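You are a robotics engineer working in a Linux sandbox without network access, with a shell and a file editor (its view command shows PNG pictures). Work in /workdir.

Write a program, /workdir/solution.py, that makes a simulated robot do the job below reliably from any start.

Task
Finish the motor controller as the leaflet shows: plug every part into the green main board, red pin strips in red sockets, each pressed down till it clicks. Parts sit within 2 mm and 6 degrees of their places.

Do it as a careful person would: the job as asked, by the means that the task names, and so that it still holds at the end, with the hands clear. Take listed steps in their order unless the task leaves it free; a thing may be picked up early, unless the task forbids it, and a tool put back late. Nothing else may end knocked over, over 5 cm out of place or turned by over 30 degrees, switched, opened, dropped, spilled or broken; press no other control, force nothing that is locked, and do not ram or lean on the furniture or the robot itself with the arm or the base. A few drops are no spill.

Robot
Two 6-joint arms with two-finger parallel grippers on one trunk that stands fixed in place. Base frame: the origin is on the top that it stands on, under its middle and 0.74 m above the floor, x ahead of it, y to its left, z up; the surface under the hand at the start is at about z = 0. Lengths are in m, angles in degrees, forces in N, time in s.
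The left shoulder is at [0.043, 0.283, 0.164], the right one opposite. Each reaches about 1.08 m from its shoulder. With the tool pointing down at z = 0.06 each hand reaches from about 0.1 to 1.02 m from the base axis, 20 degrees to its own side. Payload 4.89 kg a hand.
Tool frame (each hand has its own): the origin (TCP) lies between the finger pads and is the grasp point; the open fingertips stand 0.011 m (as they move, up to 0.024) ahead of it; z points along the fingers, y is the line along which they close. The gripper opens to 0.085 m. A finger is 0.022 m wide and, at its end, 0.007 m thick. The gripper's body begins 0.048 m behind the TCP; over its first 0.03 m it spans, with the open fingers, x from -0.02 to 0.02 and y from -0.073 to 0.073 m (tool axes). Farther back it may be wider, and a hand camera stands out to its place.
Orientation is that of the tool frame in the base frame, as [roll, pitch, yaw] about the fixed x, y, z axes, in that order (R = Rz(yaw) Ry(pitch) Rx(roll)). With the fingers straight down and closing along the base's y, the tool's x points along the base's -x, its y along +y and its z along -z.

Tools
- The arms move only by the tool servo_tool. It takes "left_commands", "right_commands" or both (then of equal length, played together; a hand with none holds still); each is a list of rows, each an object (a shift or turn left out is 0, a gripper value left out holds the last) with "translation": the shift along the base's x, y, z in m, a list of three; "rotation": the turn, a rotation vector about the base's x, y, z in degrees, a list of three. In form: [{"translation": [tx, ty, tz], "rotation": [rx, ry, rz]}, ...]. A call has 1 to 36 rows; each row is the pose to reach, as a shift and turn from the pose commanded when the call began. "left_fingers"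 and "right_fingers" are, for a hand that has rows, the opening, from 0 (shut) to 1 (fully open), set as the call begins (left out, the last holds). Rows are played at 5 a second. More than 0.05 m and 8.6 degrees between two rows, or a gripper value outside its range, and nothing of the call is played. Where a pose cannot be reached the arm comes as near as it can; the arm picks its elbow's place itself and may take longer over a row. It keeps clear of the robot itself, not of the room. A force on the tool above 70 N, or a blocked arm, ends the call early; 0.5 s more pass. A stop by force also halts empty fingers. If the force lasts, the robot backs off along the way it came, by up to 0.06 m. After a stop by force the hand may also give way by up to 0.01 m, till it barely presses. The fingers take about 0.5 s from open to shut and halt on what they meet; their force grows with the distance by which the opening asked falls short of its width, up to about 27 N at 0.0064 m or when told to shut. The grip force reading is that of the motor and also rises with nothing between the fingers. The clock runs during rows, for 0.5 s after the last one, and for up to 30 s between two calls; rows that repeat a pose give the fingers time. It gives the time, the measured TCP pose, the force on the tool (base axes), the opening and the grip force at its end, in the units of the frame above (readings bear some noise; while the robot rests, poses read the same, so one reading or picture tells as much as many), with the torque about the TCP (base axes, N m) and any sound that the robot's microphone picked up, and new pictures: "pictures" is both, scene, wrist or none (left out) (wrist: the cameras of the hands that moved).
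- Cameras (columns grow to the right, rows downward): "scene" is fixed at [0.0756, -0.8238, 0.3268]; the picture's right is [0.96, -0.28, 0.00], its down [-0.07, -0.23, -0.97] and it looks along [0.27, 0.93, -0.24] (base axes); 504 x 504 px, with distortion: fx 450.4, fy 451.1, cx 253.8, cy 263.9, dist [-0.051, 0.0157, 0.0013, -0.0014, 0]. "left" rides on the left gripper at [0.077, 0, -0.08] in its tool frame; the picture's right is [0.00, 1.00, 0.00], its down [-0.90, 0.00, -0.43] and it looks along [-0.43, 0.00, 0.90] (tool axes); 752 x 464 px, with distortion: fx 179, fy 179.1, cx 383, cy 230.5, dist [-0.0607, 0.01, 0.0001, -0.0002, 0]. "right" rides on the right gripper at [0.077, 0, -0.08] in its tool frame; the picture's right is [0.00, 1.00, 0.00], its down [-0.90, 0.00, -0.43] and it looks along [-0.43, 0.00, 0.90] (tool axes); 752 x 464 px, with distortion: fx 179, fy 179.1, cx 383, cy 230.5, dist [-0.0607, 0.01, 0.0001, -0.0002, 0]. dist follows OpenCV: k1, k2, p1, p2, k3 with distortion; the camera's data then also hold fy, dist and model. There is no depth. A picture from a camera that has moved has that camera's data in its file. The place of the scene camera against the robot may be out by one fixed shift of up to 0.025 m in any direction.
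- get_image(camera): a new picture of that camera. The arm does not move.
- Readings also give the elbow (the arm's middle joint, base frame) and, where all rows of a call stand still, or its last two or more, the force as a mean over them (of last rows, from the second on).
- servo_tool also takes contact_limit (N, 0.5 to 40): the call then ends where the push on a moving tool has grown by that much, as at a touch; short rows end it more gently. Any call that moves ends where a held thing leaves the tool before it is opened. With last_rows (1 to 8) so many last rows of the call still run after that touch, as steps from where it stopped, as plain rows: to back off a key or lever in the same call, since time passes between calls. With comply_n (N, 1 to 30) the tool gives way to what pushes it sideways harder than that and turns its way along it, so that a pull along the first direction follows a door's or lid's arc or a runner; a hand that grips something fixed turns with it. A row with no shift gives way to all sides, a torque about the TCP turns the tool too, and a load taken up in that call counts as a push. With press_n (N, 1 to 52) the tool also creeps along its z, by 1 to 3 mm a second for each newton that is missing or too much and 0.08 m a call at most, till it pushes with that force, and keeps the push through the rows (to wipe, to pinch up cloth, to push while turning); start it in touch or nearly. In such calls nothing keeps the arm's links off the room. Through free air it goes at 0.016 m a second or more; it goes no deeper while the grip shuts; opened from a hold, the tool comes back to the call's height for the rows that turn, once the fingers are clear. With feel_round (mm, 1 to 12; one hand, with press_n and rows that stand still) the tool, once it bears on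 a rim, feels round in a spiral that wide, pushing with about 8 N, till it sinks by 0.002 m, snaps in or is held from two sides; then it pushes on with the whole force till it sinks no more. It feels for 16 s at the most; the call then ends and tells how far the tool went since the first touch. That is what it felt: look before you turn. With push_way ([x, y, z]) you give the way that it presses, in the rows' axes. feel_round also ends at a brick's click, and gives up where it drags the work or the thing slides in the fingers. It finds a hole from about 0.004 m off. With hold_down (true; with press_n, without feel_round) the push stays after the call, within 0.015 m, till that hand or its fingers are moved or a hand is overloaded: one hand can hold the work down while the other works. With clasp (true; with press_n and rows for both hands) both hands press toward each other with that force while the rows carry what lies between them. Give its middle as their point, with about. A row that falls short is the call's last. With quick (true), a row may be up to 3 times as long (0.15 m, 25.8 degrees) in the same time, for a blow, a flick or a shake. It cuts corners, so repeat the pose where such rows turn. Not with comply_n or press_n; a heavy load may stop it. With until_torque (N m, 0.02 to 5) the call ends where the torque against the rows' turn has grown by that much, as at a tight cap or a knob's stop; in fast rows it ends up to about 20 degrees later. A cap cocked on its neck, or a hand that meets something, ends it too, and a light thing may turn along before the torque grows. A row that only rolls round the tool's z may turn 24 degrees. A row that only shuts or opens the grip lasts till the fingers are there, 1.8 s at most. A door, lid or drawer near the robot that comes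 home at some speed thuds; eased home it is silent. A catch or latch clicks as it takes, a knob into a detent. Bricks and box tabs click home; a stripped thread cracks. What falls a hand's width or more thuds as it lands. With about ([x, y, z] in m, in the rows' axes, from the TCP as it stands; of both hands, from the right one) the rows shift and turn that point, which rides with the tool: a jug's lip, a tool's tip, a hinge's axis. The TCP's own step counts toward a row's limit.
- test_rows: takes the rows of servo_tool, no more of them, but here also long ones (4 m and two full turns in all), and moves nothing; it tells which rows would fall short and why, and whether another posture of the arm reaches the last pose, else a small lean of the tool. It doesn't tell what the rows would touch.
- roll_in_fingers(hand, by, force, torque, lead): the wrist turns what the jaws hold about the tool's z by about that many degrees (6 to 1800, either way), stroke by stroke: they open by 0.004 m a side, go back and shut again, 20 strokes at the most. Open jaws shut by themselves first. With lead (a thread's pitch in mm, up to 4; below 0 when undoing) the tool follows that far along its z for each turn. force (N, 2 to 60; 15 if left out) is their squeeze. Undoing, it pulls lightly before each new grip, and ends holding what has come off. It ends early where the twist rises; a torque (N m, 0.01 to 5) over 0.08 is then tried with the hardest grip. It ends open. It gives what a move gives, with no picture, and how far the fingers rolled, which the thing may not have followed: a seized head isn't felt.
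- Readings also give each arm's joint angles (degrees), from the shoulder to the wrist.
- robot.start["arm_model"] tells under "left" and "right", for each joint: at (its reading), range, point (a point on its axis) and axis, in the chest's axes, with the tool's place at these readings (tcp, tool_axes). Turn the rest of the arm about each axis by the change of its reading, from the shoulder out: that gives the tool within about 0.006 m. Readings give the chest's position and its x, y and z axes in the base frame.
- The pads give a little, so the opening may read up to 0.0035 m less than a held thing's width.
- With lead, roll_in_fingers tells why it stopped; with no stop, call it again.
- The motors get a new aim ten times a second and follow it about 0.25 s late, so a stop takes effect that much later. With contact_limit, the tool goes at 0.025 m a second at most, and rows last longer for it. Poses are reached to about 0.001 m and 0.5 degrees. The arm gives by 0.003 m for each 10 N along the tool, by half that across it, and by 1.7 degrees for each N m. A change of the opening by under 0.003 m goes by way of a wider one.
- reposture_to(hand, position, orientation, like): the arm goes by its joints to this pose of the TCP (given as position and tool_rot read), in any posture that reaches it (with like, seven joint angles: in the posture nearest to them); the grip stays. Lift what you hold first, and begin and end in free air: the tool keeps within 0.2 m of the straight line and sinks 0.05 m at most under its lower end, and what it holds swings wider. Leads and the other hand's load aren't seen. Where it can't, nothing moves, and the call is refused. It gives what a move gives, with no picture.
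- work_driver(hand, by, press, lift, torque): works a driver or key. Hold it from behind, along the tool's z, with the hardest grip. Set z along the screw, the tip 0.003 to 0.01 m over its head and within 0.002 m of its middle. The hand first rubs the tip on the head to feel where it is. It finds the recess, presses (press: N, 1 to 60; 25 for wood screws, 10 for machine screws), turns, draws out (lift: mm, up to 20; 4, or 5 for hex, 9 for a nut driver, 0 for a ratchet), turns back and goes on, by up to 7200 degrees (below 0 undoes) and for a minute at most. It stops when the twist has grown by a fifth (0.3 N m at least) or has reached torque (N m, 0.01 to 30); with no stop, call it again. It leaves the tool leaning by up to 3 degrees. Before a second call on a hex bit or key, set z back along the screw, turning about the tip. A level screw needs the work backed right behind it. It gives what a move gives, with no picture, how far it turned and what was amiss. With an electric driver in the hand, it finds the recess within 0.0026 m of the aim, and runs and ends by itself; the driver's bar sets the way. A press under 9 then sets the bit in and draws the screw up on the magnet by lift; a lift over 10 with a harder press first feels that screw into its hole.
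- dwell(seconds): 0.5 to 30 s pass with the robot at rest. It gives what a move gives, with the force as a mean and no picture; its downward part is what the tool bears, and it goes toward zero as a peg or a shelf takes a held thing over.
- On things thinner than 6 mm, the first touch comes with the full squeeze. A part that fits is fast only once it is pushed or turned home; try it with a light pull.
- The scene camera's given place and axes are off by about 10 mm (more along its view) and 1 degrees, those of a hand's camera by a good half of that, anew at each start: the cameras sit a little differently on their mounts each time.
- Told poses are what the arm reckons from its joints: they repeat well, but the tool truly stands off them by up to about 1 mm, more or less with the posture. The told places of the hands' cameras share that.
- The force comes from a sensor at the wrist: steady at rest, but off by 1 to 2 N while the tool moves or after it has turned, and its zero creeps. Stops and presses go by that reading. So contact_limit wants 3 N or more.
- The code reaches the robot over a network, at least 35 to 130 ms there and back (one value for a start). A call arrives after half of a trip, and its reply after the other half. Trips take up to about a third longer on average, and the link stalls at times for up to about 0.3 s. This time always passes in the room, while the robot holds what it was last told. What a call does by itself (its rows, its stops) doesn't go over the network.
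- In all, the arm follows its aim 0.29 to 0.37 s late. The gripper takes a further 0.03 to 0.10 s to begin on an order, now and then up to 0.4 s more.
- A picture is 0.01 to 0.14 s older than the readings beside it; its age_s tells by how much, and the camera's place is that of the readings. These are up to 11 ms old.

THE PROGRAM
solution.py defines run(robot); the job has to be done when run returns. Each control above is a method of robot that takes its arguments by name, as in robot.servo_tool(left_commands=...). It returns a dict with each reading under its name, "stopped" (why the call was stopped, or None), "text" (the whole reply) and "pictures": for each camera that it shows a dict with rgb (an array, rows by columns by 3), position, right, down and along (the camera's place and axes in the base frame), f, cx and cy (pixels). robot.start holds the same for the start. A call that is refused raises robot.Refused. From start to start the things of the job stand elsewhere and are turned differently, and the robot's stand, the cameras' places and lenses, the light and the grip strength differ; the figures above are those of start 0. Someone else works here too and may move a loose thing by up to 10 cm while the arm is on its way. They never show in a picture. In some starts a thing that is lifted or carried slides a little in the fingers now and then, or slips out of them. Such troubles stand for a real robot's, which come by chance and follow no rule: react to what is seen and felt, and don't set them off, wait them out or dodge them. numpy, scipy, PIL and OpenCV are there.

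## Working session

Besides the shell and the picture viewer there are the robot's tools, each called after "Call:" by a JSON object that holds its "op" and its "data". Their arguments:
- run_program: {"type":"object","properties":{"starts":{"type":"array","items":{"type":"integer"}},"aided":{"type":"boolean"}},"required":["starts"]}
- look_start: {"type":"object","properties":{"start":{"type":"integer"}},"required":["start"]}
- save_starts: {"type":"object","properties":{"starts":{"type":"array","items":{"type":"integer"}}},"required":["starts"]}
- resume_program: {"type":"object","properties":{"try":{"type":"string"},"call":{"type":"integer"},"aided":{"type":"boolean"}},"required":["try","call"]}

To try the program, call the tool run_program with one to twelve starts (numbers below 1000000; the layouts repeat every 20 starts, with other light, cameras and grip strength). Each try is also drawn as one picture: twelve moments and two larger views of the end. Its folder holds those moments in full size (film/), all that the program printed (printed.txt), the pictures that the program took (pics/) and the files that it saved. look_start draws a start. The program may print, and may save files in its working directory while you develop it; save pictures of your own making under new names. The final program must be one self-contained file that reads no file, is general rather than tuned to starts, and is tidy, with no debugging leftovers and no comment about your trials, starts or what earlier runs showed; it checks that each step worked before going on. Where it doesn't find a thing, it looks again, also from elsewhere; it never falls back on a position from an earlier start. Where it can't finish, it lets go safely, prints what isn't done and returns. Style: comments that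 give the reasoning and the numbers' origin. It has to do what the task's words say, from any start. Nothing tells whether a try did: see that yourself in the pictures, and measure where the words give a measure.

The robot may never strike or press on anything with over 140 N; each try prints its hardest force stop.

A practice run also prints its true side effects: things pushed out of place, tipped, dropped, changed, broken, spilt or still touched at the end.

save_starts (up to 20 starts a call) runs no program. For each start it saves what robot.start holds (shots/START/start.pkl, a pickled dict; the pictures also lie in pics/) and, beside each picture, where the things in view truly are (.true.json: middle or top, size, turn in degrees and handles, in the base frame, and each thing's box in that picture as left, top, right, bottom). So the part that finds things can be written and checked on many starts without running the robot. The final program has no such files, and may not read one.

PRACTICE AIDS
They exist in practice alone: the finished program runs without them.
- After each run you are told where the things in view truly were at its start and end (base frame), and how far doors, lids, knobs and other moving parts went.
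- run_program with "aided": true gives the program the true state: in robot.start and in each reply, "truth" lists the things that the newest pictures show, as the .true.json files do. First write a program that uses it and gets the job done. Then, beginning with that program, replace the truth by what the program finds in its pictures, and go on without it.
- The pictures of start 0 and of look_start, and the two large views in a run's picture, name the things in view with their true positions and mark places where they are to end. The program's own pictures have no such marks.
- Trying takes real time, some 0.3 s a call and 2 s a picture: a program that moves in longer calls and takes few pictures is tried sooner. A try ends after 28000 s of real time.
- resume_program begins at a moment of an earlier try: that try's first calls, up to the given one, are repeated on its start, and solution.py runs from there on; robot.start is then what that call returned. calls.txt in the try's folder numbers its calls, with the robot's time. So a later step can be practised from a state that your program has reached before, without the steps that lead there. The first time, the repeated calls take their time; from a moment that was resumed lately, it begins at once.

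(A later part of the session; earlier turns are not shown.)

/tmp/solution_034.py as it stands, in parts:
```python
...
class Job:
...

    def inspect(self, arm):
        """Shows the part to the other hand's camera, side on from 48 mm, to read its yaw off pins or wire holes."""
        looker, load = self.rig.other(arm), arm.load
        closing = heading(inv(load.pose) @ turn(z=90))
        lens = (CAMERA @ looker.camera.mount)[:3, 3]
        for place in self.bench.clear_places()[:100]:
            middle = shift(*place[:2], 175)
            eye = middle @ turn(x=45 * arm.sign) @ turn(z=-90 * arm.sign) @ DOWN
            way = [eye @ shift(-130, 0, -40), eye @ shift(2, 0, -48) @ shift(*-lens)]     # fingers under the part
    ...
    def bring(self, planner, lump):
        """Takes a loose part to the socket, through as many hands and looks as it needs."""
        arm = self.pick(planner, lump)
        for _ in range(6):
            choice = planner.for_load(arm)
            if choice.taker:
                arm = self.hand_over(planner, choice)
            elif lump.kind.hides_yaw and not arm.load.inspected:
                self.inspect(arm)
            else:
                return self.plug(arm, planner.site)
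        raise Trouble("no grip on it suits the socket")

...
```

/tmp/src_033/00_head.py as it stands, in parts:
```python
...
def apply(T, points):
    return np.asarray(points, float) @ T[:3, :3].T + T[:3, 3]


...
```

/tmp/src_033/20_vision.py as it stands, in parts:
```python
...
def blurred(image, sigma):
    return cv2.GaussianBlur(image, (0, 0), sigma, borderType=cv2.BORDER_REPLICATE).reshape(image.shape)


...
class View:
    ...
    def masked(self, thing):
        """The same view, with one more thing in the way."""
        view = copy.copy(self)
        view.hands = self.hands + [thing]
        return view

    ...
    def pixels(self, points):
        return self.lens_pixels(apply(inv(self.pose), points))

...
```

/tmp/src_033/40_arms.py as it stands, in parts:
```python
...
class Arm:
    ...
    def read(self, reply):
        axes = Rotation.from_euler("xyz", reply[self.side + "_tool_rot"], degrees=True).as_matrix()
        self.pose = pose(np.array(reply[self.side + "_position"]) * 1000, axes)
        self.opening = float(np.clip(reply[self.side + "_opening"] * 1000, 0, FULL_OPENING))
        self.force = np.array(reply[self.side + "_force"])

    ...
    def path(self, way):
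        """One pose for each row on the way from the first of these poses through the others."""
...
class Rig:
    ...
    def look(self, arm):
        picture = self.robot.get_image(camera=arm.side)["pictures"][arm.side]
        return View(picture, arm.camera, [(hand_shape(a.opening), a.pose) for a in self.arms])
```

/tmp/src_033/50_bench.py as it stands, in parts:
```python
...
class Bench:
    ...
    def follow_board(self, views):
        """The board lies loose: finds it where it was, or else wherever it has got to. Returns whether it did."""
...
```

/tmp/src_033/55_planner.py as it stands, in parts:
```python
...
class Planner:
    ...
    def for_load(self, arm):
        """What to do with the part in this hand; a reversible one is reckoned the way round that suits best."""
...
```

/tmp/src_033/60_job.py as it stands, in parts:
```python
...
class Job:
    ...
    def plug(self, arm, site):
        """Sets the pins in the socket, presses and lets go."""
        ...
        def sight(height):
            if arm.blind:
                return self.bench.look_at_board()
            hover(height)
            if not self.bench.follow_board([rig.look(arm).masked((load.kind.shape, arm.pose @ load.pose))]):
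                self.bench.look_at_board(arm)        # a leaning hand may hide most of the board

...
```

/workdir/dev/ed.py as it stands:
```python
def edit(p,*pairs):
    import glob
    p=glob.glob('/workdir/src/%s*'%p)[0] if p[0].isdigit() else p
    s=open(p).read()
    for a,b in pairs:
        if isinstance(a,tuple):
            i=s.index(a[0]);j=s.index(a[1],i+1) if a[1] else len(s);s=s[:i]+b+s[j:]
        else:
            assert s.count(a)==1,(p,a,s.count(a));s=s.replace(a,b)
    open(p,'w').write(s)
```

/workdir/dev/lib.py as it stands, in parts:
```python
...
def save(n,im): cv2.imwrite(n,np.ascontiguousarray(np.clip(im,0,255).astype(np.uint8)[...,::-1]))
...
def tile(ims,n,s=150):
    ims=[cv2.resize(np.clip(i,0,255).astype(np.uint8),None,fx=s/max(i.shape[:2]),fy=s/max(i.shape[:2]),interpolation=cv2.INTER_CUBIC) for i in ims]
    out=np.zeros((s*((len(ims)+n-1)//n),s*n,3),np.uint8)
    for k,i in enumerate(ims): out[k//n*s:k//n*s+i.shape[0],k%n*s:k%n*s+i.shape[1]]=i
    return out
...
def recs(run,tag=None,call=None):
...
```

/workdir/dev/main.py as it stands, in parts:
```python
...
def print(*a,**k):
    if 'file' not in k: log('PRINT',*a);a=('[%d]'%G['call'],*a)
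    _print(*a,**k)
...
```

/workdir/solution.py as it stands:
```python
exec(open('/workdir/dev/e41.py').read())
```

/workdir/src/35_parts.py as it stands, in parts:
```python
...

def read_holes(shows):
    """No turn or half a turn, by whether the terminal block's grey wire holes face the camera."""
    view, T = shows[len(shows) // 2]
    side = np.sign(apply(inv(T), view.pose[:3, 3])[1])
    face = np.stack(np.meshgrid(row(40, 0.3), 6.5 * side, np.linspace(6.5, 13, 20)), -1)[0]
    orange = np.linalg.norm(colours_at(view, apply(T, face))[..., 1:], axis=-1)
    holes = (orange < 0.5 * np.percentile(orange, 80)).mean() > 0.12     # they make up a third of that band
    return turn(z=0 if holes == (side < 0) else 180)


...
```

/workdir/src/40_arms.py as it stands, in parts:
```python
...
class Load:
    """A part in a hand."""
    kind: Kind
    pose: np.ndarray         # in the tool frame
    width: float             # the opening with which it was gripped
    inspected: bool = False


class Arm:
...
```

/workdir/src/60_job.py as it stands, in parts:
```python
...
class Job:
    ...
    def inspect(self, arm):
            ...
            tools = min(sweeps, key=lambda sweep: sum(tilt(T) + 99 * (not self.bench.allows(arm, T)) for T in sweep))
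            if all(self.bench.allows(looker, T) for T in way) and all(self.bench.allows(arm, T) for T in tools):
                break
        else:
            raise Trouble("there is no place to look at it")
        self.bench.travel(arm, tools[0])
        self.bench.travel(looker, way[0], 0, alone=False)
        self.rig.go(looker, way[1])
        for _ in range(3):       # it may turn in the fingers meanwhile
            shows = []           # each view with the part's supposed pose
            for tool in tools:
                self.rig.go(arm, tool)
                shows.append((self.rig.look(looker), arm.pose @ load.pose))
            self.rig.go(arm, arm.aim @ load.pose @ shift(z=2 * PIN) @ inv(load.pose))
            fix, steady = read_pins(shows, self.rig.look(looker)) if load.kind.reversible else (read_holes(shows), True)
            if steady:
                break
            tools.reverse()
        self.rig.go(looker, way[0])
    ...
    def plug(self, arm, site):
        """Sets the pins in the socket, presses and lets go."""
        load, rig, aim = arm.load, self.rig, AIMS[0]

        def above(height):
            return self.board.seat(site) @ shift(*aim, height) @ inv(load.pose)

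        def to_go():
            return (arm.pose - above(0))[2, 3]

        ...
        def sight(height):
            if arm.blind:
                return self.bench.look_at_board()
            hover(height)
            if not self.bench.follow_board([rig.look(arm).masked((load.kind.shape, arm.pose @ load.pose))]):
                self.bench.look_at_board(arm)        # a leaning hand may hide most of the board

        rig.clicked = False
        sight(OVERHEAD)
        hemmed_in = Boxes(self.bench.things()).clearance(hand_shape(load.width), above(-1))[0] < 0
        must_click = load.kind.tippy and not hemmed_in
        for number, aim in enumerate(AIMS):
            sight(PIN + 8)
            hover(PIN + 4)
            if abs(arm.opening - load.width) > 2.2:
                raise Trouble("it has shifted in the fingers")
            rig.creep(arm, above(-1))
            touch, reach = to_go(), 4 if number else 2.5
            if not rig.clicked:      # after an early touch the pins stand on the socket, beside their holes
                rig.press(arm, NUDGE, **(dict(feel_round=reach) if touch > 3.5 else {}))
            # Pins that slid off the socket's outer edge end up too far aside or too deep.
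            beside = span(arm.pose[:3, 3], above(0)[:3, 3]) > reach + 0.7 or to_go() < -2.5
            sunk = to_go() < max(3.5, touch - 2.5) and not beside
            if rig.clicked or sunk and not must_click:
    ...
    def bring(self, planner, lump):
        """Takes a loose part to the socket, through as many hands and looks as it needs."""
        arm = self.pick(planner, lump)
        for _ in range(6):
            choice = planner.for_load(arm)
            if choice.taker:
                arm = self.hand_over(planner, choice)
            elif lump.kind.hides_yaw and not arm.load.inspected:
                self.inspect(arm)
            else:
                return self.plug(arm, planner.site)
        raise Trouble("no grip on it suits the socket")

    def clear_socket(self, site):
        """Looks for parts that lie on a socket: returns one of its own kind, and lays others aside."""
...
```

```bash
cd /workdir; cat > /tmp/dot.py <<'EOF'
import pickle,numpy as np,cv2,sys,glob
from scipy import ndimage,optimize
def peak(r,c):
    big=cv2.resize(r[c[1]-6:c[1]+7,c[0]-6:c[0]+7],None,fx=20,fy=20,interpolation=cv2.INTER_LANCZOS4)[60:-60,60:-60]
    v,u=np.unravel_index(big.argmax(),big.shape);return np.array([u,v])/20,big.max()
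def m1(rgb,c,s=.7,k=7,s2=1.0,log=True):
    g=rgb.astype(np.float32).mean(2)
    if s: g=cv2.GaussianBlur(g,(0,0),s)
    B=cv2.morphologyEx(g,cv2.MORPH_CLOSE,cv2.getStructuringElement(cv2.MORPH_ELLIPSE,(k,k)))
    r=np.log((B+3)/(g+3)) if log else 1-g/B
    return peak(cv2.GaussianBlur(r,(0,0),s2),c)
def m2(rgb,c,s=1.2):
    g=np.log(rgb.astype(np.float32).mean(2)+3)
    return peak(ndimage.gaussian_laplace(g,s),c)
def m3(rgb,c,s=1.2):
    g=np.log(rgb.astype(np.float32).mean(2)+3)
    a,b,d=(ndimage.gaussian_filter(g,s,o) for o in ((2,0),(0,2),(1,1)))
    return peak((a*b-d*d)*(a>0),c)
def m4(rgb,c,s=1.2):
    g=np.log(rgb.astype(np.float32).mean(2)+3)
    a,b,d=(ndimage.gaussian_filter(g,s,o) for o in ((2,0),(0,2),(1,1)))
    return peak((a+b)/2-np.hypot((a-b)/2,d),c)
D=[(pickle.load(open('runs/037_start%s/out.pkl'%r,'rb')),c) for r,c in (('108',(54,50)),('60',(43,40)),('17',(36,37)))]
for name,f in [('bh7',m1),('bh5',lambda *a:m1(*a,k=5)),('bh7 lin',lambda *a:m1(*a,log=False)),('bh7 s0',lambda *a:m1(*a,s=0)),('bh5 s0',lambda *a:m1(*a,s=0,k=5)),('log1.2',m2),('log.9',lambda *a:m2(*a,.9)),('det1.2',m3),('det.9',lambda *a:m3(*a,.9)),('eig',m4)]:
    res=[];jumps=[]
    for O,c in D:
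        O=[o for o in O[1:] if o[6]>5];P=np.array([f(o[7],c)[0] for o in O]);Y=np.array([round((o[2]-O[0][2])/23) for o in O])
        M=[np.median(P[Y==y],0) for y in np.unique(Y)];jumps+=list(np.diff(M,axis=0)[:,1])
        res.append(np.vstack([P[Y==y]-m for y,m in zip(np.unique(Y),M)]))
    print(name.ljust(8),[np.round(r.std(0),2).tolist() for r in res],'ptp v',[round(np.ptp(r[:,1]),2) for r in res],np.round(jumps,2))
EOF
python3 /tmp/dot.py | sed 's/np.float64//g'
```

```text
bh7      [[0.16, 0.14], [0.13, 0.08], [1.59, 1.4]] ptp v [(0.5), (0.3), (3.8)] [1.2 0.5]
bh5      [[0.22, 0.14], [0.23, 0.1], [0.19, 0.19]] ptp v [(0.55), (0.35), (0.6)] [1.15 0.55]
bh7 lin  [[0.17, 0.15], [0.14, 0.07], [1.59, 1.4]] ptp v [(0.55), (0.3), (3.8)] [1.17 0.5 ]
bh7 s0   [[0.1, 0.09], [0.1, 0.05], [0.09, 0.12]] ptp v [(0.32), (0.2), (0.4)] [1.2  0.48]
bh5 s0   [[0.13, 0.09], [0.17, 0.07], [0.14, 0.13]] ptp v [(0.35), (0.25), (0.45)] [1.2 0.5]
log1.2   [[0.11, 0.09], [0.25, 0.18], [0.2, 0.17]] ptp v [(0.42), (0.55), (0.5)] [1.2  0.48]
log.9    [[0.08, 0.08], [0.2, 0.16], [0.16, 0.15]] ptp v [(0.4), (0.5), (0.5)] [1.2  0.45]
det1.2   [[0.1, 0.09], [0.26, 0.18], [0.19, 0.17]] ptp v [(0.4), (0.55), (0.55)] [1.17 0.52]
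det.9    [[0.09, 0.08], [0.24, 0.19], [0.17, 0.15]] ptp v [(0.47), (0.6), (0.5)] [1.1  0.53]
eig      [[0.09, 0.13], [0.23, 0.18], [0.16, 0.23]] ptp v [(0.48), (0.55), (0.75)] [1.38 0.38]
```

```bash
cd /workdir; sed -n '/^class View/,/^class Window/p' src/20_vision.py; grep -n "def blurred" -A3 src/*.py; sed -n '/def travel/,/^    def [a-z_]*(self.*):$/p' src/50_bench.py | head -40; sed -n '/def for_load/,/^    def shove/p' src/55_planner.py; cat dev/lib.py | head -40
```

```text
class View:
    """One picture, with the hands (shape, pose) that may hide things in it."""

    def __init__(self, picture, camera, hands):
        self.rgb, self.camera, self.hands = picture["rgb"], camera, hands
        axes = np.array([picture["right"], picture["down"], picture["along"]]).T
        self.told = pose(np.array(picture["position"]) * 1000, Rotation.from_matrix(axes).as_matrix())
        self.focal = np.array([picture["f"], picture.get("fy", picture["f"])])
        self.centre = np.array([picture["cx"], picture["cy"]])
        self.lens = picture.get("dist", np.zeros(5))
        self.size = np.array(self.rgb.shape[1::-1])

    @property
    def pose(self):
        return self.told @ self.camera.mount

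    @cached_property
    def free(self):
        """1 where no hand is in the way."""
        free = Window(self, (0, 0), self.size, 1).draw(self.hands)[1] < 0
        return cv2.erode(free.astype(np.uint8), np.ones((7, 7)))

    def masked(self, thing):
        """The same view, with one more thing in the way."""
        view = copy.copy(self)
        view.hands = self.hands + [thing]
        return view

    def distance(self, point):
        """From the camera to the point; infinite if the picture doesn't show it."""
        u, v = spot = self.pixels(point).astype(int)
        shown = (spot > 10).all() and (spot < self.size - 10).all() and self.free[v, u]
        return np.linalg.norm(point - self.pose[:3, 3]) if shown else np.inf

    def radial(self, r2):
        k1, k2, _, _, k3 = self.lens
        return 1 + r2 * (k1 + r2 * (k2 + r2 * k3))

    def tangential(self, flat):
        p = np.array([self.lens[3], self.lens[2]])
        return 2 * flat * (flat @ p)[..., None] + p * (flat ** 2).sum(-1, keepdims=True)

    def lens_pixels(self, points):
        """Pixels of points given in the camera's frame."""
        flat = points[..., :2] / np.maximum(points[..., 2:], 1.0)
        r2 = (flat ** 2).sum(-1, keepdims=True)
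        flat = flat / np.sqrt(np.maximum(r2 / 25, 1))     # far outside, the lens formula no longer holds
        return (flat * self.radial(np.minimum(r2, 9)) + self.tangential(flat)) * self.focal + self.centre

    def pixels(self, points):
        return self.lens_pixels(apply(inv(self.pose), points))

    def rays(self, pixels):
        """Directions in the camera's frame, with z = 1."""
        true = np.linspace(0, 3, 300)
        stretch = self.radial(true ** 2)
        seen = (pixels - self.centre) / self.focal
        seen = seen - self.tangential(seen)
        radius = np.linalg.norm(seen, axis=-1, keepdims=True)
        flat = seen / np.interp(radius, np.maximum.accumulate(true * stretch), stretch)
        return np.concatenate([flat, np.ones_like(flat[..., :1])], -1).astype(np.float32)

    def on_level(self, pixels, height):
        """Where the pixels' rays meet a level plane."""
        T = self.pose
        rays = self.rays(pixels) @ T[:3, :3].T
        return T[:3, 3] + rays * (height - T[2, 3]) / np.minimum(rays[..., 2:], -1e-3)

    def tints(self, rgb):
        return (rgb * self.camera.gain).astype(np.float32) @ TINT.T


class Window:
src/20_vision.py:16:def blurred(image, sigma):
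src/20_vision.py-17-    return cv2.GaussianBlur(image, (0, 0), sigma, borderType=cv2.BORDER_REPLICATE).reshape(image.shape)
src/20_vision.py-18-
src/20_vision.py-19-
    def travel(self, arm, goal, opening=None, alone=True):
        """Up, across and down to a pose; with alone, the other arm first gets out of the way."""
        if alone:
            self.park(self.rig.other(arm))
        start, end = self.overhead(arm, arm.aim), self.overhead(arm, goal)
        hubs = [tool_down(x, y * arm.sign, z) for x, y, z in ((400, 200, 110), (420, 100, 250))]
        for via in ([], *([placed(T, hub[:3, 3]) for T in (start, end)] for hub in hubs), hubs[1:]):
            across = [arm.raised(T) for T in arm.path([start, *via, end])]
            if all(self.allows(arm, T, 0) for T in across[1:-1]):
                return self.rig.go(arm, start, *across, goal, opening=opening)
        raise Trouble("there is no free way for the arm")

    def park(self, arm):
    def for_load(self, arm):
        """What to do with the part in this hand; a reversible one is reckoned the way round that suits best."""
        load, self.lump = arm.load, None
        poses = [load.pose, load.pose @ turn(z=180)][:1 + load.kind.reversible]
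        grasps = [Grasp(inv(T), load.width, np.zeros((1, 3)), np.zeros(1)) for T in poses]
        choice = self.plan([Choice(arm, grasp, np.zeros(1)) for grasp in grasps])
        if not choice:
            raise Trouble("it can't be brought to its socket as it is held")
        load.pose = inv(choice.tool)
        return choice

    def shove(self, lump):
import os;os.environ['OPENBLAS_NUM_THREADS']='1'
import glob,pickle,time,sys
for _f in sorted(glob.glob(os.environ.get('SRC','/workdir/src')+'/*.py')): exec(compile(open(_f).read().replace('        return misfit, stiffness, pull','        self.model = (basis @ colours + self.level).reshape(self.seen.shape); return misfit, stiffness, pull').replace('    return nudged(first, solution.x[6:])','    camera.res = solution.fun; return nudged(first, solution.x[6:])'),_f,'exec'))
np.set_printoptions(precision=2,suppress=True,linewidth=170)
def save(n,im): cv2.imwrite(n,np.ascontiguousarray(np.clip(im,0,255).astype(np.uint8)[...,::-1]))
def untint(t): return t@np.linalg.inv(TINT).T
def tile(ims,n,s=150):
    ims=[cv2.resize(np.clip(i,0,255).astype(np.uint8),None,fx=s/max(i.shape[:2]),fy=s/max(i.shape[:2]),interpolation=cv2.INTER_CUBIC) for i in ims]
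    out=np.zeros((s*((len(ims)+n-1)//n),s*n,3),np.uint8)
    for k,i in enumerate(ims): out[k//n*s:k//n*s+i.shape[0],k%n*s:k%n*s+i.shape[1]]=i
    return out
def tcp(o,h): return pose(np.array(o[h+'_position'])*1e3,Rotation.from_euler('xyz',o[h+'_tool_rot'],degrees=True).as_matrix())
def moved(s,x,y,z=0): return Shape([(p,l+[x,y,z],h+[x,y,z],r) for p,l,h,r in s.solids])
def tune(make,x,groups,its=3,d=.25,spread=(2,2,2,3,3,3),sig=1.):
    """groups: list of [patches,pose]; joint GN over shape numbers and poses by finite differences"""
    names=list(x);v=np.array([x[k] for k in names],float);v0=v.copy()
    def sh(v): return make(**dict(zip(names,v)))
    def res(P,s,T):
        r=[]
        for p in P: p.shape=s;p.compare(T,0,.02);r.append(((p.seen-p.model)*p.usable[...,None]).reshape(-1,3))
        return np.vstack(r)
    for it in range(its):
        H=np.eye(len(v))*(NOISE/sig)**2;g=H@(v0-v);s0=sh(v);S=[(sh(v+e*d),sh(v-e*d)) for e in np.eye(len(v))]
        for G in groups:
            P=G[0]
            for p in P:p.shape=s0
            G[1]=T=refine(P,G[1],spread,firm=.02).pose;r=res(P,s0,T);w=np.repeat((1+(r*r).sum(1)/OUTLIER**2)**-.5,3)
            J=np.array([(res(P,b,T)-res(P,a,T)).ravel()/2/d for a,b in S]+[(res(P,s0,nudged(T,-e))-res(P,s0,nudged(T,e))).ravel()/2/e.max() for e in np.diag([.25]*3+[1]*3)])
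            A=(J*w)@J.T;b=(J*w)@r.ravel();n=len(v);A[n:,n:]+=np.diag(NOISE**2/np.square(spread));K=A[:n,n:]@np.linalg.inv(A[n:,n:])
            H+=A[:n,:n]-K@A[n:,:n];g+=b[:n]-K@b[n:]
        v=v+np.clip(np.linalg.solve(H,g),-1,1)
    for G in groups: res(G[0],sh(v),G[1])
    return {k:round(float(a),2) for k,a in zip(names,v)}
def mkview(o,h,cam): return View(o['pictures'][h],cam,[(hand_shape(o[k+'_opening']*1e3),tcp(o,k)) for k in ('left','right')])
def load7(s):
    o=pickle.load(open(f'/workdir/runs/007_start{s}/out.pkl','rb'));c=pickle.load(open(f'/workdir/dev/cal_007_start{s}.pkl','rb'))
    cams={h:Camera(c[h][0]) for h in c};o['cams']=cams;o['board']=c['left'][1]
    o['S']=[mkview(r,h,cams[h]) for r in o['survey'] for h in cams]
    o['things']=list({(t['name'],tuple(t['centre'])):t for r in o['survey'] for t in r['truth']}.values())
    return o
```

```bash
cd /workdir; python3 - <<'EOF'
exec(open('dev/ed.py').read())
edit('35',
("def read_holes(shows):",
'''def find_dot(view, near):
    """The darkest dot within 4 pixels of a spot, to about a tenth of a pixel, and the logarithm of its contrast."""
    corner = np.round(near) - 12
    light = np.log(cv2.getRectSubPix(view.rgb, (25, 25), tuple(corner + 12)).mean(2) + 3)
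    dark = cv2.morphologyEx(light, cv2.MORPH_BLACKHAT, cv2.getStructuringElement(cv2.MORPH_ELLIPSE, (7, 7)))
    fine = cv2.resize(blurred(dark, 1), None, fx=20, fy=20, interpolation=cv2.INTER_LANCZOS4)[170:330, 170:330]
    _, contrast, _, spot = cv2.minMaxLoc(fine)
    return corner + 8 + np.divide(spot, 20), contrast


def has_rolled(before, now, T):
    """Whether the buzzer, now at T, has moved between two views of the hand that holds it.

    It can't slide without turning, which doesn't show from above; that its sound hole has moved does.
    """
    near = now.pixels(apply(T, (0, 0, BUZZER.high[:, 2].max())))
    spots, contrasts = zip(find_dot(before, near), find_dot(now, near))
    return min(contrasts) > 0.1 and abs(spots[0][1] - spots[1][1]) > 0.35       # shadows shift it by less


def read_holes(shows):'''))
edit('40',("    inspected: bool = False\n","    inspected: bool = False\n    portrait: View = None    # how its own hand saw a round part when it was inspected\n"))
edit('60',
("""        for _ in range(3):       # it may turn in the fingers meanwhile
""","""        for _ in range(3):       # it may turn in the fingers meanwhile
            load.portrait = self.rig.look(arm) if load.kind.reversible and not arm.blind else None
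"""),
('"""Sets the pins in the socket, presses and lets go."""','"""Sets the pins in the socket, presses and lets go; a part that has rolled since its inspection is kept."""'),
("""            if not self.bench.follow_board([rig.look(arm).masked((load.kind.shape, arm.pose @ load.pose))]):
""","""            view, part = rig.look(arm), arm.pose @ load.pose
            if load.portrait and has_rolled(load.portrait, view, part):
                load.inspected = False
            elif not self.bench.follow_board([view.masked((load.kind.shape, part))]):
"""),
("""            sight(PIN + 8)
""","""            sight(PIN + 8)
            if load.portrait and not load.inspected:
                return print(f"{load.kind.name}: it has moved in the fingers and is looked at again")
"""),
("        for _ in range(6):\n            choice = planner.for_load(arm)","        for _ in range(12):\n            choice = planner.for_load(arm)"),
("""                return self.plug(arm, planner.site)
""","""                self.plug(arm, planner.site)
            if not arm.load:
                return
"""))
EOF
sed -n '/^def recs/,$p' dev/lib.py | head -30
cat > dev/t38.py <<'EOF'
exec(open('/workdir/dev/lib.py').read())
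ims=[];out=[]
for r in sorted(glob.glob('runs/0[23]*/rec.pkl')):
    r=r.split('/')[1]
    for c,a,tr in recs(r,'yaw'):
        if len(a)<2: continue
        V=[a2[0][0] for c2,a2,_ in recs(r,'board',range(c,c+12))]
        V=[v for v in V if len(v.hands)==3 and v.hands[2][0].round[0]]
        if len(V)<2: continue
        T=V[1].hands[2][1];near=V[1].pixels(apply(T,(0,0,11)))
        (s0,c0),(s1,c1)=find_dot(V[0],near),find_dot(V[1],near)
        out.append('%s %s dv%.2f c%.2f,%.2f'%(r[1:3]+r[9:],np.round(s1-near,1),s1[1]-s0[1],c0,c1))
        u,v=np.round(near).astype(int);im=cv2.resize(V[1].rgb[v-15:v+15,u-15:u+15],None,fx=5,fy=5,interpolation=cv2.INTER_CUBIC);im=np.clip(im*(200/np.percentile(im,95)),0,255).astype(np.uint8)
        cv2.circle(im,tuple(np.round((s1-(u-15,v-15)+.5)*5).astype(int).tolist()),14,(255,0,0),1);ims.append(im)
print(' | '.join(out));save('/tmp/dots.png',tile(ims,10,130))
EOF
python3 dev/t38.py
```

```text
def recs(run,tag=None,call=None):
    f=open(f'/workdir/runs/{run}/rec.pkl','rb')
    calls=[l for l in open(f'/workdir/runs/{run}/calls.txt') if 'servo_tool' in l or 'get_image' in l]
    pics=dict(zip([i+1 for i,l in enumerate(calls) if 'get_image' in l],sorted(glob.glob(f'/workdir/runs/{run}/pics/*.png'),key=lambda p:int(p.split('/')[-1].split('_')[0]))[3:]))
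    def fat(x):
        if isinstance(x,tuple) and x and isinstance(x[0],str):
            if x[0]=='view':
                v=View.__new__(View);v.__dict__.update(x[2]);v.camera=Camera(x[3],x[4]);v.hands=[tuple(h) for h in fat(x[5])];v.number=x[1]
                v.rgb=cv2.imread(pics[x[1]])[...,::-1].copy();return v
            if x[0]=='shape': return Shape(list(zip(*x[1:])))
            return [k for k in KINDS if k.name==x[1]][0]
        return [fat(y) for y in x] if isinstance(x,list) else x
    while True:
        try: t,c,a,truth=pickle.load(f)
        except (EOFError,pickle.UnpicklingError): return
        if tag in (None,t) and (call is None or c in np.atleast_1d(call)): yield c,fat(a),truth
def crop(v,p,r=40):
    u,w=v.pixels(np.array(p,float)).astype(int);return v.rgb[max(0,w-r):w+r,max(0,u-r):u+r]
def pair(p,T,soften=0): p.compare(T,soften,.3);return [untint(p.seen),untint(p.model)*(.6+.4*p.usable[...,None])]
def pic(run,call):
    calls=[l for l in open(f'/workdir/runs/{run}/calls.txt') if 'servo_tool' in l or 'get_image' in l]
    pics=dict(zip([i+1 for i,l in enumerate(calls) if 'get_image' in l],sorted(glob.glob(f'/workdir/runs/{run}/pics/*.png'),key=lambda p:int(p.split('/')[-1].split('_')[0]))[3:]))
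    return cv2.imread(pics[call])[...,::-1]
def fileview(f,cam=None,opening=25):
    import json
    d=json.load(open(f[:-3]+'json'));d['rgb']=cv2.imread(f)[...,::-1].copy();v=View(d,cam or Camera(),[])
    v.hands=[(hand_shape(opening),v.told@inv(CAMERA))];return v
2541 [0.3 0.9] dv0.00 c0.25,0.24 | 2545 [-0.3 -2.6] dv-0.05 c0.35,0.36 | 2545 [0.7 0.1] dv0.00 c0.26,0.27 | 2546 [0.2 2.7] dv-0.05 c0.29,0.29 | 2548 [0.6 1. ] dv0.25 c0.38,0.42 | 2549 [-0.8  0.4] dv0.00 c0.24,0.29 | 2550 [-1.2  2. ] dv-0.05 c0.49,0.46 | 2550 [ 1.7 -0.9] dv0.05 c0.30,0.34 | 2557 [0.9 0.5] dv0.00 c0.35,0.32 | 2641 [0.1 1.2] dv0.00 c0.29,0.29 | 2645 [-0.8  0.4] dv0.15 c0.37,0.28 | 2646 [1.7 1.3] dv0.05 c0.30,0.27 | 2650 [-0.4  0.1] dv0.00 c0.71,0.73 | 2658 [-1.3  0. ] dv-0.05 c0.48,0.49 | 2662 [-1.9  0.3] dv0.00 c0.60,0.59 | 2663 [0.3 0.5] dv-0.15 c0.23,0.27 | 2860 [1.3 0.1] dv-0.05 c0.38,0.34 | 2864 [-0.8 -0. ] dv-0.05 c0.40,0.38 | 2867 [ 0.6 -0.2] dv-0.10 c0.42,0.40 | 2868 [-0.8  1.7] dv0.10 c0.43,0.44 | 2869 [ 0.7 -0.5] dv0.00 c0.29,0.30 | 2871 [-0.8  1.1] dv0.00 c0.38,0.38 | 2972 [-1.   0.2] dv0.05 c0.59,0.67 | 2973 [3.8 4.4] dv0.00 c0.27,0.26 | 2974 [-0.  -0.3] dv0.00 c0.46,0.43 | 2975 [-0.   0.1] dv0.00 c0.29,0.28 | 2976 [-1.  -0.2] dv0.05 c0.53,0.56 | 2977 [-0.2  0.1] dv-0.10 c0.48,0.53 | 2979 [-0.5 -0.2] dv0.00 c0.85,0.90 | 3059 [ 0.8 -0.7] dv-0.10 c0.49,0.46 | 3061 [-1.   1.5] dv0.05 c0.29,0.31 | 3065 [-0.4  1.2] dv0.00 c0.54,0.53 | 3066 [-1.1  0.7] dv0.05 c0.74,0.71 | 3077 [0.5 1.1] dv-0.10 c0.39,0.48 | 3078 [-1.1  1.6] dv-0.05 c0.20,0.20 | 3270 [0.3 1.4] dv-0.20 c0.25,0.21 | 3278 [ 1.4 -0.2] dv-0.20 c0.17,0.18 | 3280 [ 1.1 -0.1] dv0.05 c0.30,0.30 | 3281 [-1.2  0.6] dv0.00 c0.34,0.31 | 3287 [-0.6  0.9] dv0.00 c0.56,0.52 | 3289 [0.5 2.8] dv-0.05 c0.68,0.70 | 3290 [-0.3 -0.6] dv-0.05 c0.43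,0.45
```

View /tmp/dots.png

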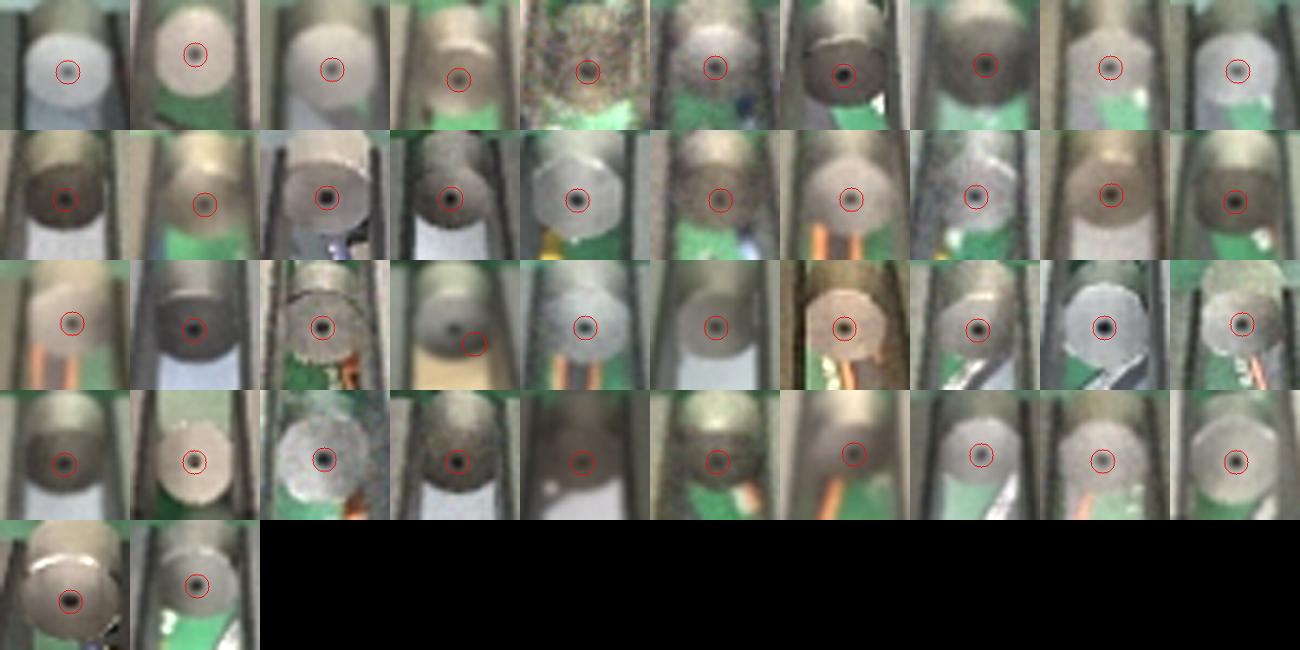

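```bash
cd /workdir; python3 - <<'EOF'
exec(open('dev/ed.py').read())
edit('35',
("    _, contrast, _, spot = cv2.minMaxLoc(fine)\n","    _, contrast, _, spot = cv2.minMaxLoc(fine, cv2.getStructuringElement(cv2.MORPH_ELLIPSE, fine.shape))\n"),
("    It can't slide without turning, which doesn't show from above; that its sound hole has moved does.","    When it slides it also rolls on a pad. The turn doesn't show from above, but the shift of its sound hole does."))
edit('60',
("    def inspect(self, arm):","    def inspect(self, arm, watched):"),
("if load.kind.reversible and not arm.blind else None","if watched else None"),
("""                return print(f"{load.kind.name}: it has moved in the fingers and is looked at again")
""","""                print(f"{load.kind.name}: it has moved in the fingers and is looked at again")
                return
"""),
("        for _ in range(12):\n","        for step in range(10):\n"),
("                self.inspect(arm)\n","                # Only a round part rolls; the watch on it ends in time, lest a grainy picture hold it up for good.\n                self.inspect(arm, watched=lump.kind.reversible and not arm.blind and step < 6)\n"))
EOF
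python3 dev/t38.py | tr '|' '\n' | grep -E "2973|dv-?0\.[2-9]"; python3 dev/build.py; diff /tmp/solution_034.py solution.py
```

```text
 2548 [0.6 1. ] dv0.25 c0.38,0.42 
 2973 [-0.8  1.1] dv-3.10 c0.23,0.21 
 3270 [0.3 1.4] dv-0.20 c0.25,0.21 
 3278 [ 1.4 -0.2] dv-0.20 c0.17,0.18 
once: []
2226 lines; longest 120 ; >125: 0 >120: 0
1080a1081,1100
> def find_dot(view, near):
>     """The darkest dot within 4 pixels of a spot, to about a tenth of a pixel, and the logarithm of its contrast."""
>     corner = np.round(near) - 12
>     light = np.log(cv2.getRectSubPix(view.rgb, (25, 25), tuple(corner + 12)).mean(2) + 3)
>     dark = cv2.morphologyEx(light, cv2.MORPH_BLACKHAT, cv2.getStructuringElement(cv2.MORPH_ELLIPSE, (7, 7)))
>     fine = cv2.resize(blurred(dark, 1), None, fx=20, fy=20, interpolation=cv2.INTER_LANCZOS4)[170:330, 170:330]
>     _, contrast, _, spot = cv2.minMaxLoc(fine, cv2.getStructuringElement(cv2.MORPH_ELLIPSE, fine.shape))
>     return corner + 8 + np.divide(spot, 20), contrast
> 
> 
> def has_rolled(before, now, T):
>     """Whether the buzzer, now at T, has moved between two views of the hand that holds it.
> 
>     When it slides it also rolls on a pad. The turn doesn't show from above, but the shift of its sound hole does.
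>     """
>     near = now.pixels(apply(T, (0, 0, BUZZER.high[:, 2].max())))
>     spots, contrasts = zip(find_dot(before, near), find_dot(now, near))
>     return min(contrasts) > 0.1 and abs(spots[0][1] - spots[1][1]) > 0.35       # shadows shift it by less
> 
> 
1120a1141
>     portrait: View = None    # how its own hand saw a round part when it was inspected
1934c1955
<     def inspect(self, arm):
---
>     def inspect(self, arm, watched):
1954a1976
>             load.portrait = self.rig.look(arm) if watched else None
1972c1994
<         """Sets the pins in the socket, presses and lets go."""
---
>         """Sets the pins in the socket, presses and lets go; a part that has rolled since its inspection is kept."""
1991c2013,2016
<             if not self.bench.follow_board([rig.look(arm).masked((load.kind.shape, arm.pose @ load.pose))]):
---
>             view, part = rig.look(arm), arm.pose @ load.pose
>             if load.portrait and has_rolled(load.portrait, view, part):
>                 load.inspected = False
>             elif not self.bench.follow_board([view.masked((load.kind.shape, part))]):
1999a2025,2027
>             if load.portrait and not load.inspected:
>                 print(f"{load.kind.name}: it has moved in the fingers and is looked at again")
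>                 return
2104c2132
<         for _ in range(6):
---
>         for step in range(10):
2109c2137,2138
<                 self.inspect(arm)
---
>                 # Only a round part rolls; the watch on it ends in time, lest a grainy picture hold it up for good.
>                 self.inspect(arm, watched=lump.kind.reversible and not arm.blind and step < 6)
2111c2140,2142
<                 return self.plug(arm, planner.site)
---
>                 self.plug(arm, planner.site)
>             if not arm.load:
>                 return
```

```bash
cd /workdir; cat > dev/t39.py <<'EOF'
exec(open('/workdir/dev/lib.py').read())
if not os.path.exists('/tmp/dotpairs.pkl'):
    P=[]
    for r in sorted(glob.glob('runs/0[23]*/rec.pkl')):
        r=r.split('/')[1]
        for c,a,tr in recs(r,'yaw'):
            if len(a)<2: continue
            V=[a2[0][0] for c2,a2,_ in recs(r,'board',range(c,c+12))]
            V=[v for v in V if len(v.hands)==3 and v.hands[2][0].round[0]]
            if len(V)>1: P.append((V[0].rgb,V[1].rgb,V[1].pixels(apply(V[1].hands[2][1],(0,0,11)))))
    pickle.dump(P,open('/tmp/dotpairs.pkl','wb'))
P=pickle.load(open('/tmp/dotpairs.pkl','rb'))
D=[(pickle.load(open('runs/037_start%s/out.pkl'%r,'rb')),c) for r,c in (('108',(54,50)),('60',(43,40)),('17',(36,37)))]
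def make(mode):
    def f(rgb,near):
        corner = np.round(near) - 12.
        light = np.log(cv2.getRectSubPix(rgb, (25, 25), tuple(corner + 12)).mean(2) + 3)
        disk=cv2.getStructuringElement(cv2.MORPH_ELLIPSE, (7, 7))
        if mode=='lines': dark=np.min([cv2.morphologyEx(light, cv2.MORPH_BLACKHAT,np.ones(k)) for k in ((1,7),(7,1))],0)
        else: dark=cv2.morphologyEx(light, cv2.MORPH_BLACKHAT,disk)
        dark=blurred(dark,1)
        if mode=='w': dark=dark*np.outer(*[np.exp(-row(25,1)**2/40)]*2)
        fine = cv2.resize(dark, None, fx=20, fy=20, interpolation=cv2.INTER_LANCZOS4)[170:330, 170:330]
        _, contrast, _, spot = cv2.minMaxLoc(fine, cv2.getStructuringElement(cv2.MORPH_ELLIPSE, fine.shape))
        return corner + 8 + np.divide(spot, 20), contrast
    return f
for mode in ('disk','lines','w'):
    f=make(mode);d=np.array([f(a,n)[0][1]-f(b,n)[0][1] for a,b,n in P]);res=[];jumps=[]
    for O,c in D:
        O=[o for o in O[1:] if o[6]>5];Q=np.array([f(o[7],c)[0] for o in O]);Y=np.array([round((o[2]-O[0][2])/23) for o in O])
        M=[np.median(Q[Y==y],0) for y in np.unique(Y)];jumps+=list(np.diff(M,axis=0)[:,1]);res.append(np.vstack([Q[Y==y]-m for y,m in zip(np.unique(Y),M)]))
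    print(mode,np.sort(abs(d))[-5:],'minc %.2f'%min(f(a,n)[1] for a,b,n in P),np.array([np.ptp(r[:,1]) for r in res]),np.array(jumps))
EOF
python3 dev/t39.py
```

```text
disk [0.15 0.2  0.2  0.25 3.1 ] minc 0.17 [0.33 0.2  0.4 ] [1.2  0.48]
lines [0.1  0.1  0.15 0.15 0.2 ] minc 0.10 [0.42 0.8  0.85] [1.18 0.52]
w [0.15 0.2  0.2  0.2  0.2 ] minc 0.16 [0.33 0.15 0.3 ] [1.1  0.43]
```

```bash
cd /workdir; python3 - <<'EOF'
exec(open('dev/ed.py').read())
edit('35',
("""    fine = cv2.resize(blurred(dark, 1), None, fx=20, fy=20, interpolation=cv2.INTER_LANCZOS4)[170:330, 170:330]
    _, contrast, _, spot = cv2.minMaxLoc(fine, cv2.getStructuringElement(cv2.MORPH_ELLIPSE, fine.shape))
""","""    dark = blurred(dark, 1) * np.exp(-np.add.outer(*[row(25, 1) ** 2] * 2) / 40)      # a shaded rim is farther out
    fine = cv2.resize(dark, None, fx=20, fy=20, interpolation=cv2.INTER_LANCZOS4)[170:330, 170:330]
    _, contrast, _, spot = cv2.minMaxLoc(fine)
"""),
("> 0.35       # shadows","> 0.28       # shadows"))
EOF
python3 dev/t38.py | tr '|' '\n' | grep -E "2973|dv-?0\.[2-9]|dv-?[1-9]"; python3 dev/build.py; python3 -c "import runpy;runpy.run_path('solution.py')"; cp solution.py /tmp/solution_038.py
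```

```text
 2548 [0.6 0.9] dv0.20 c0.37,0.41 
 2663 [0.3 0.4] dv-0.20 c0.22,0.26 
 2973 [-0.7  1.1] dv0.00 c0.22,0.20 
 3270 [0.3 1.3] dv-0.20 c0.24,0.20 
 3278 [ 1.3 -0.2] dv-0.20 c0.16,0.17 
once: []
2227 lines; longest 120 ; >125: 0 >120: 0
```

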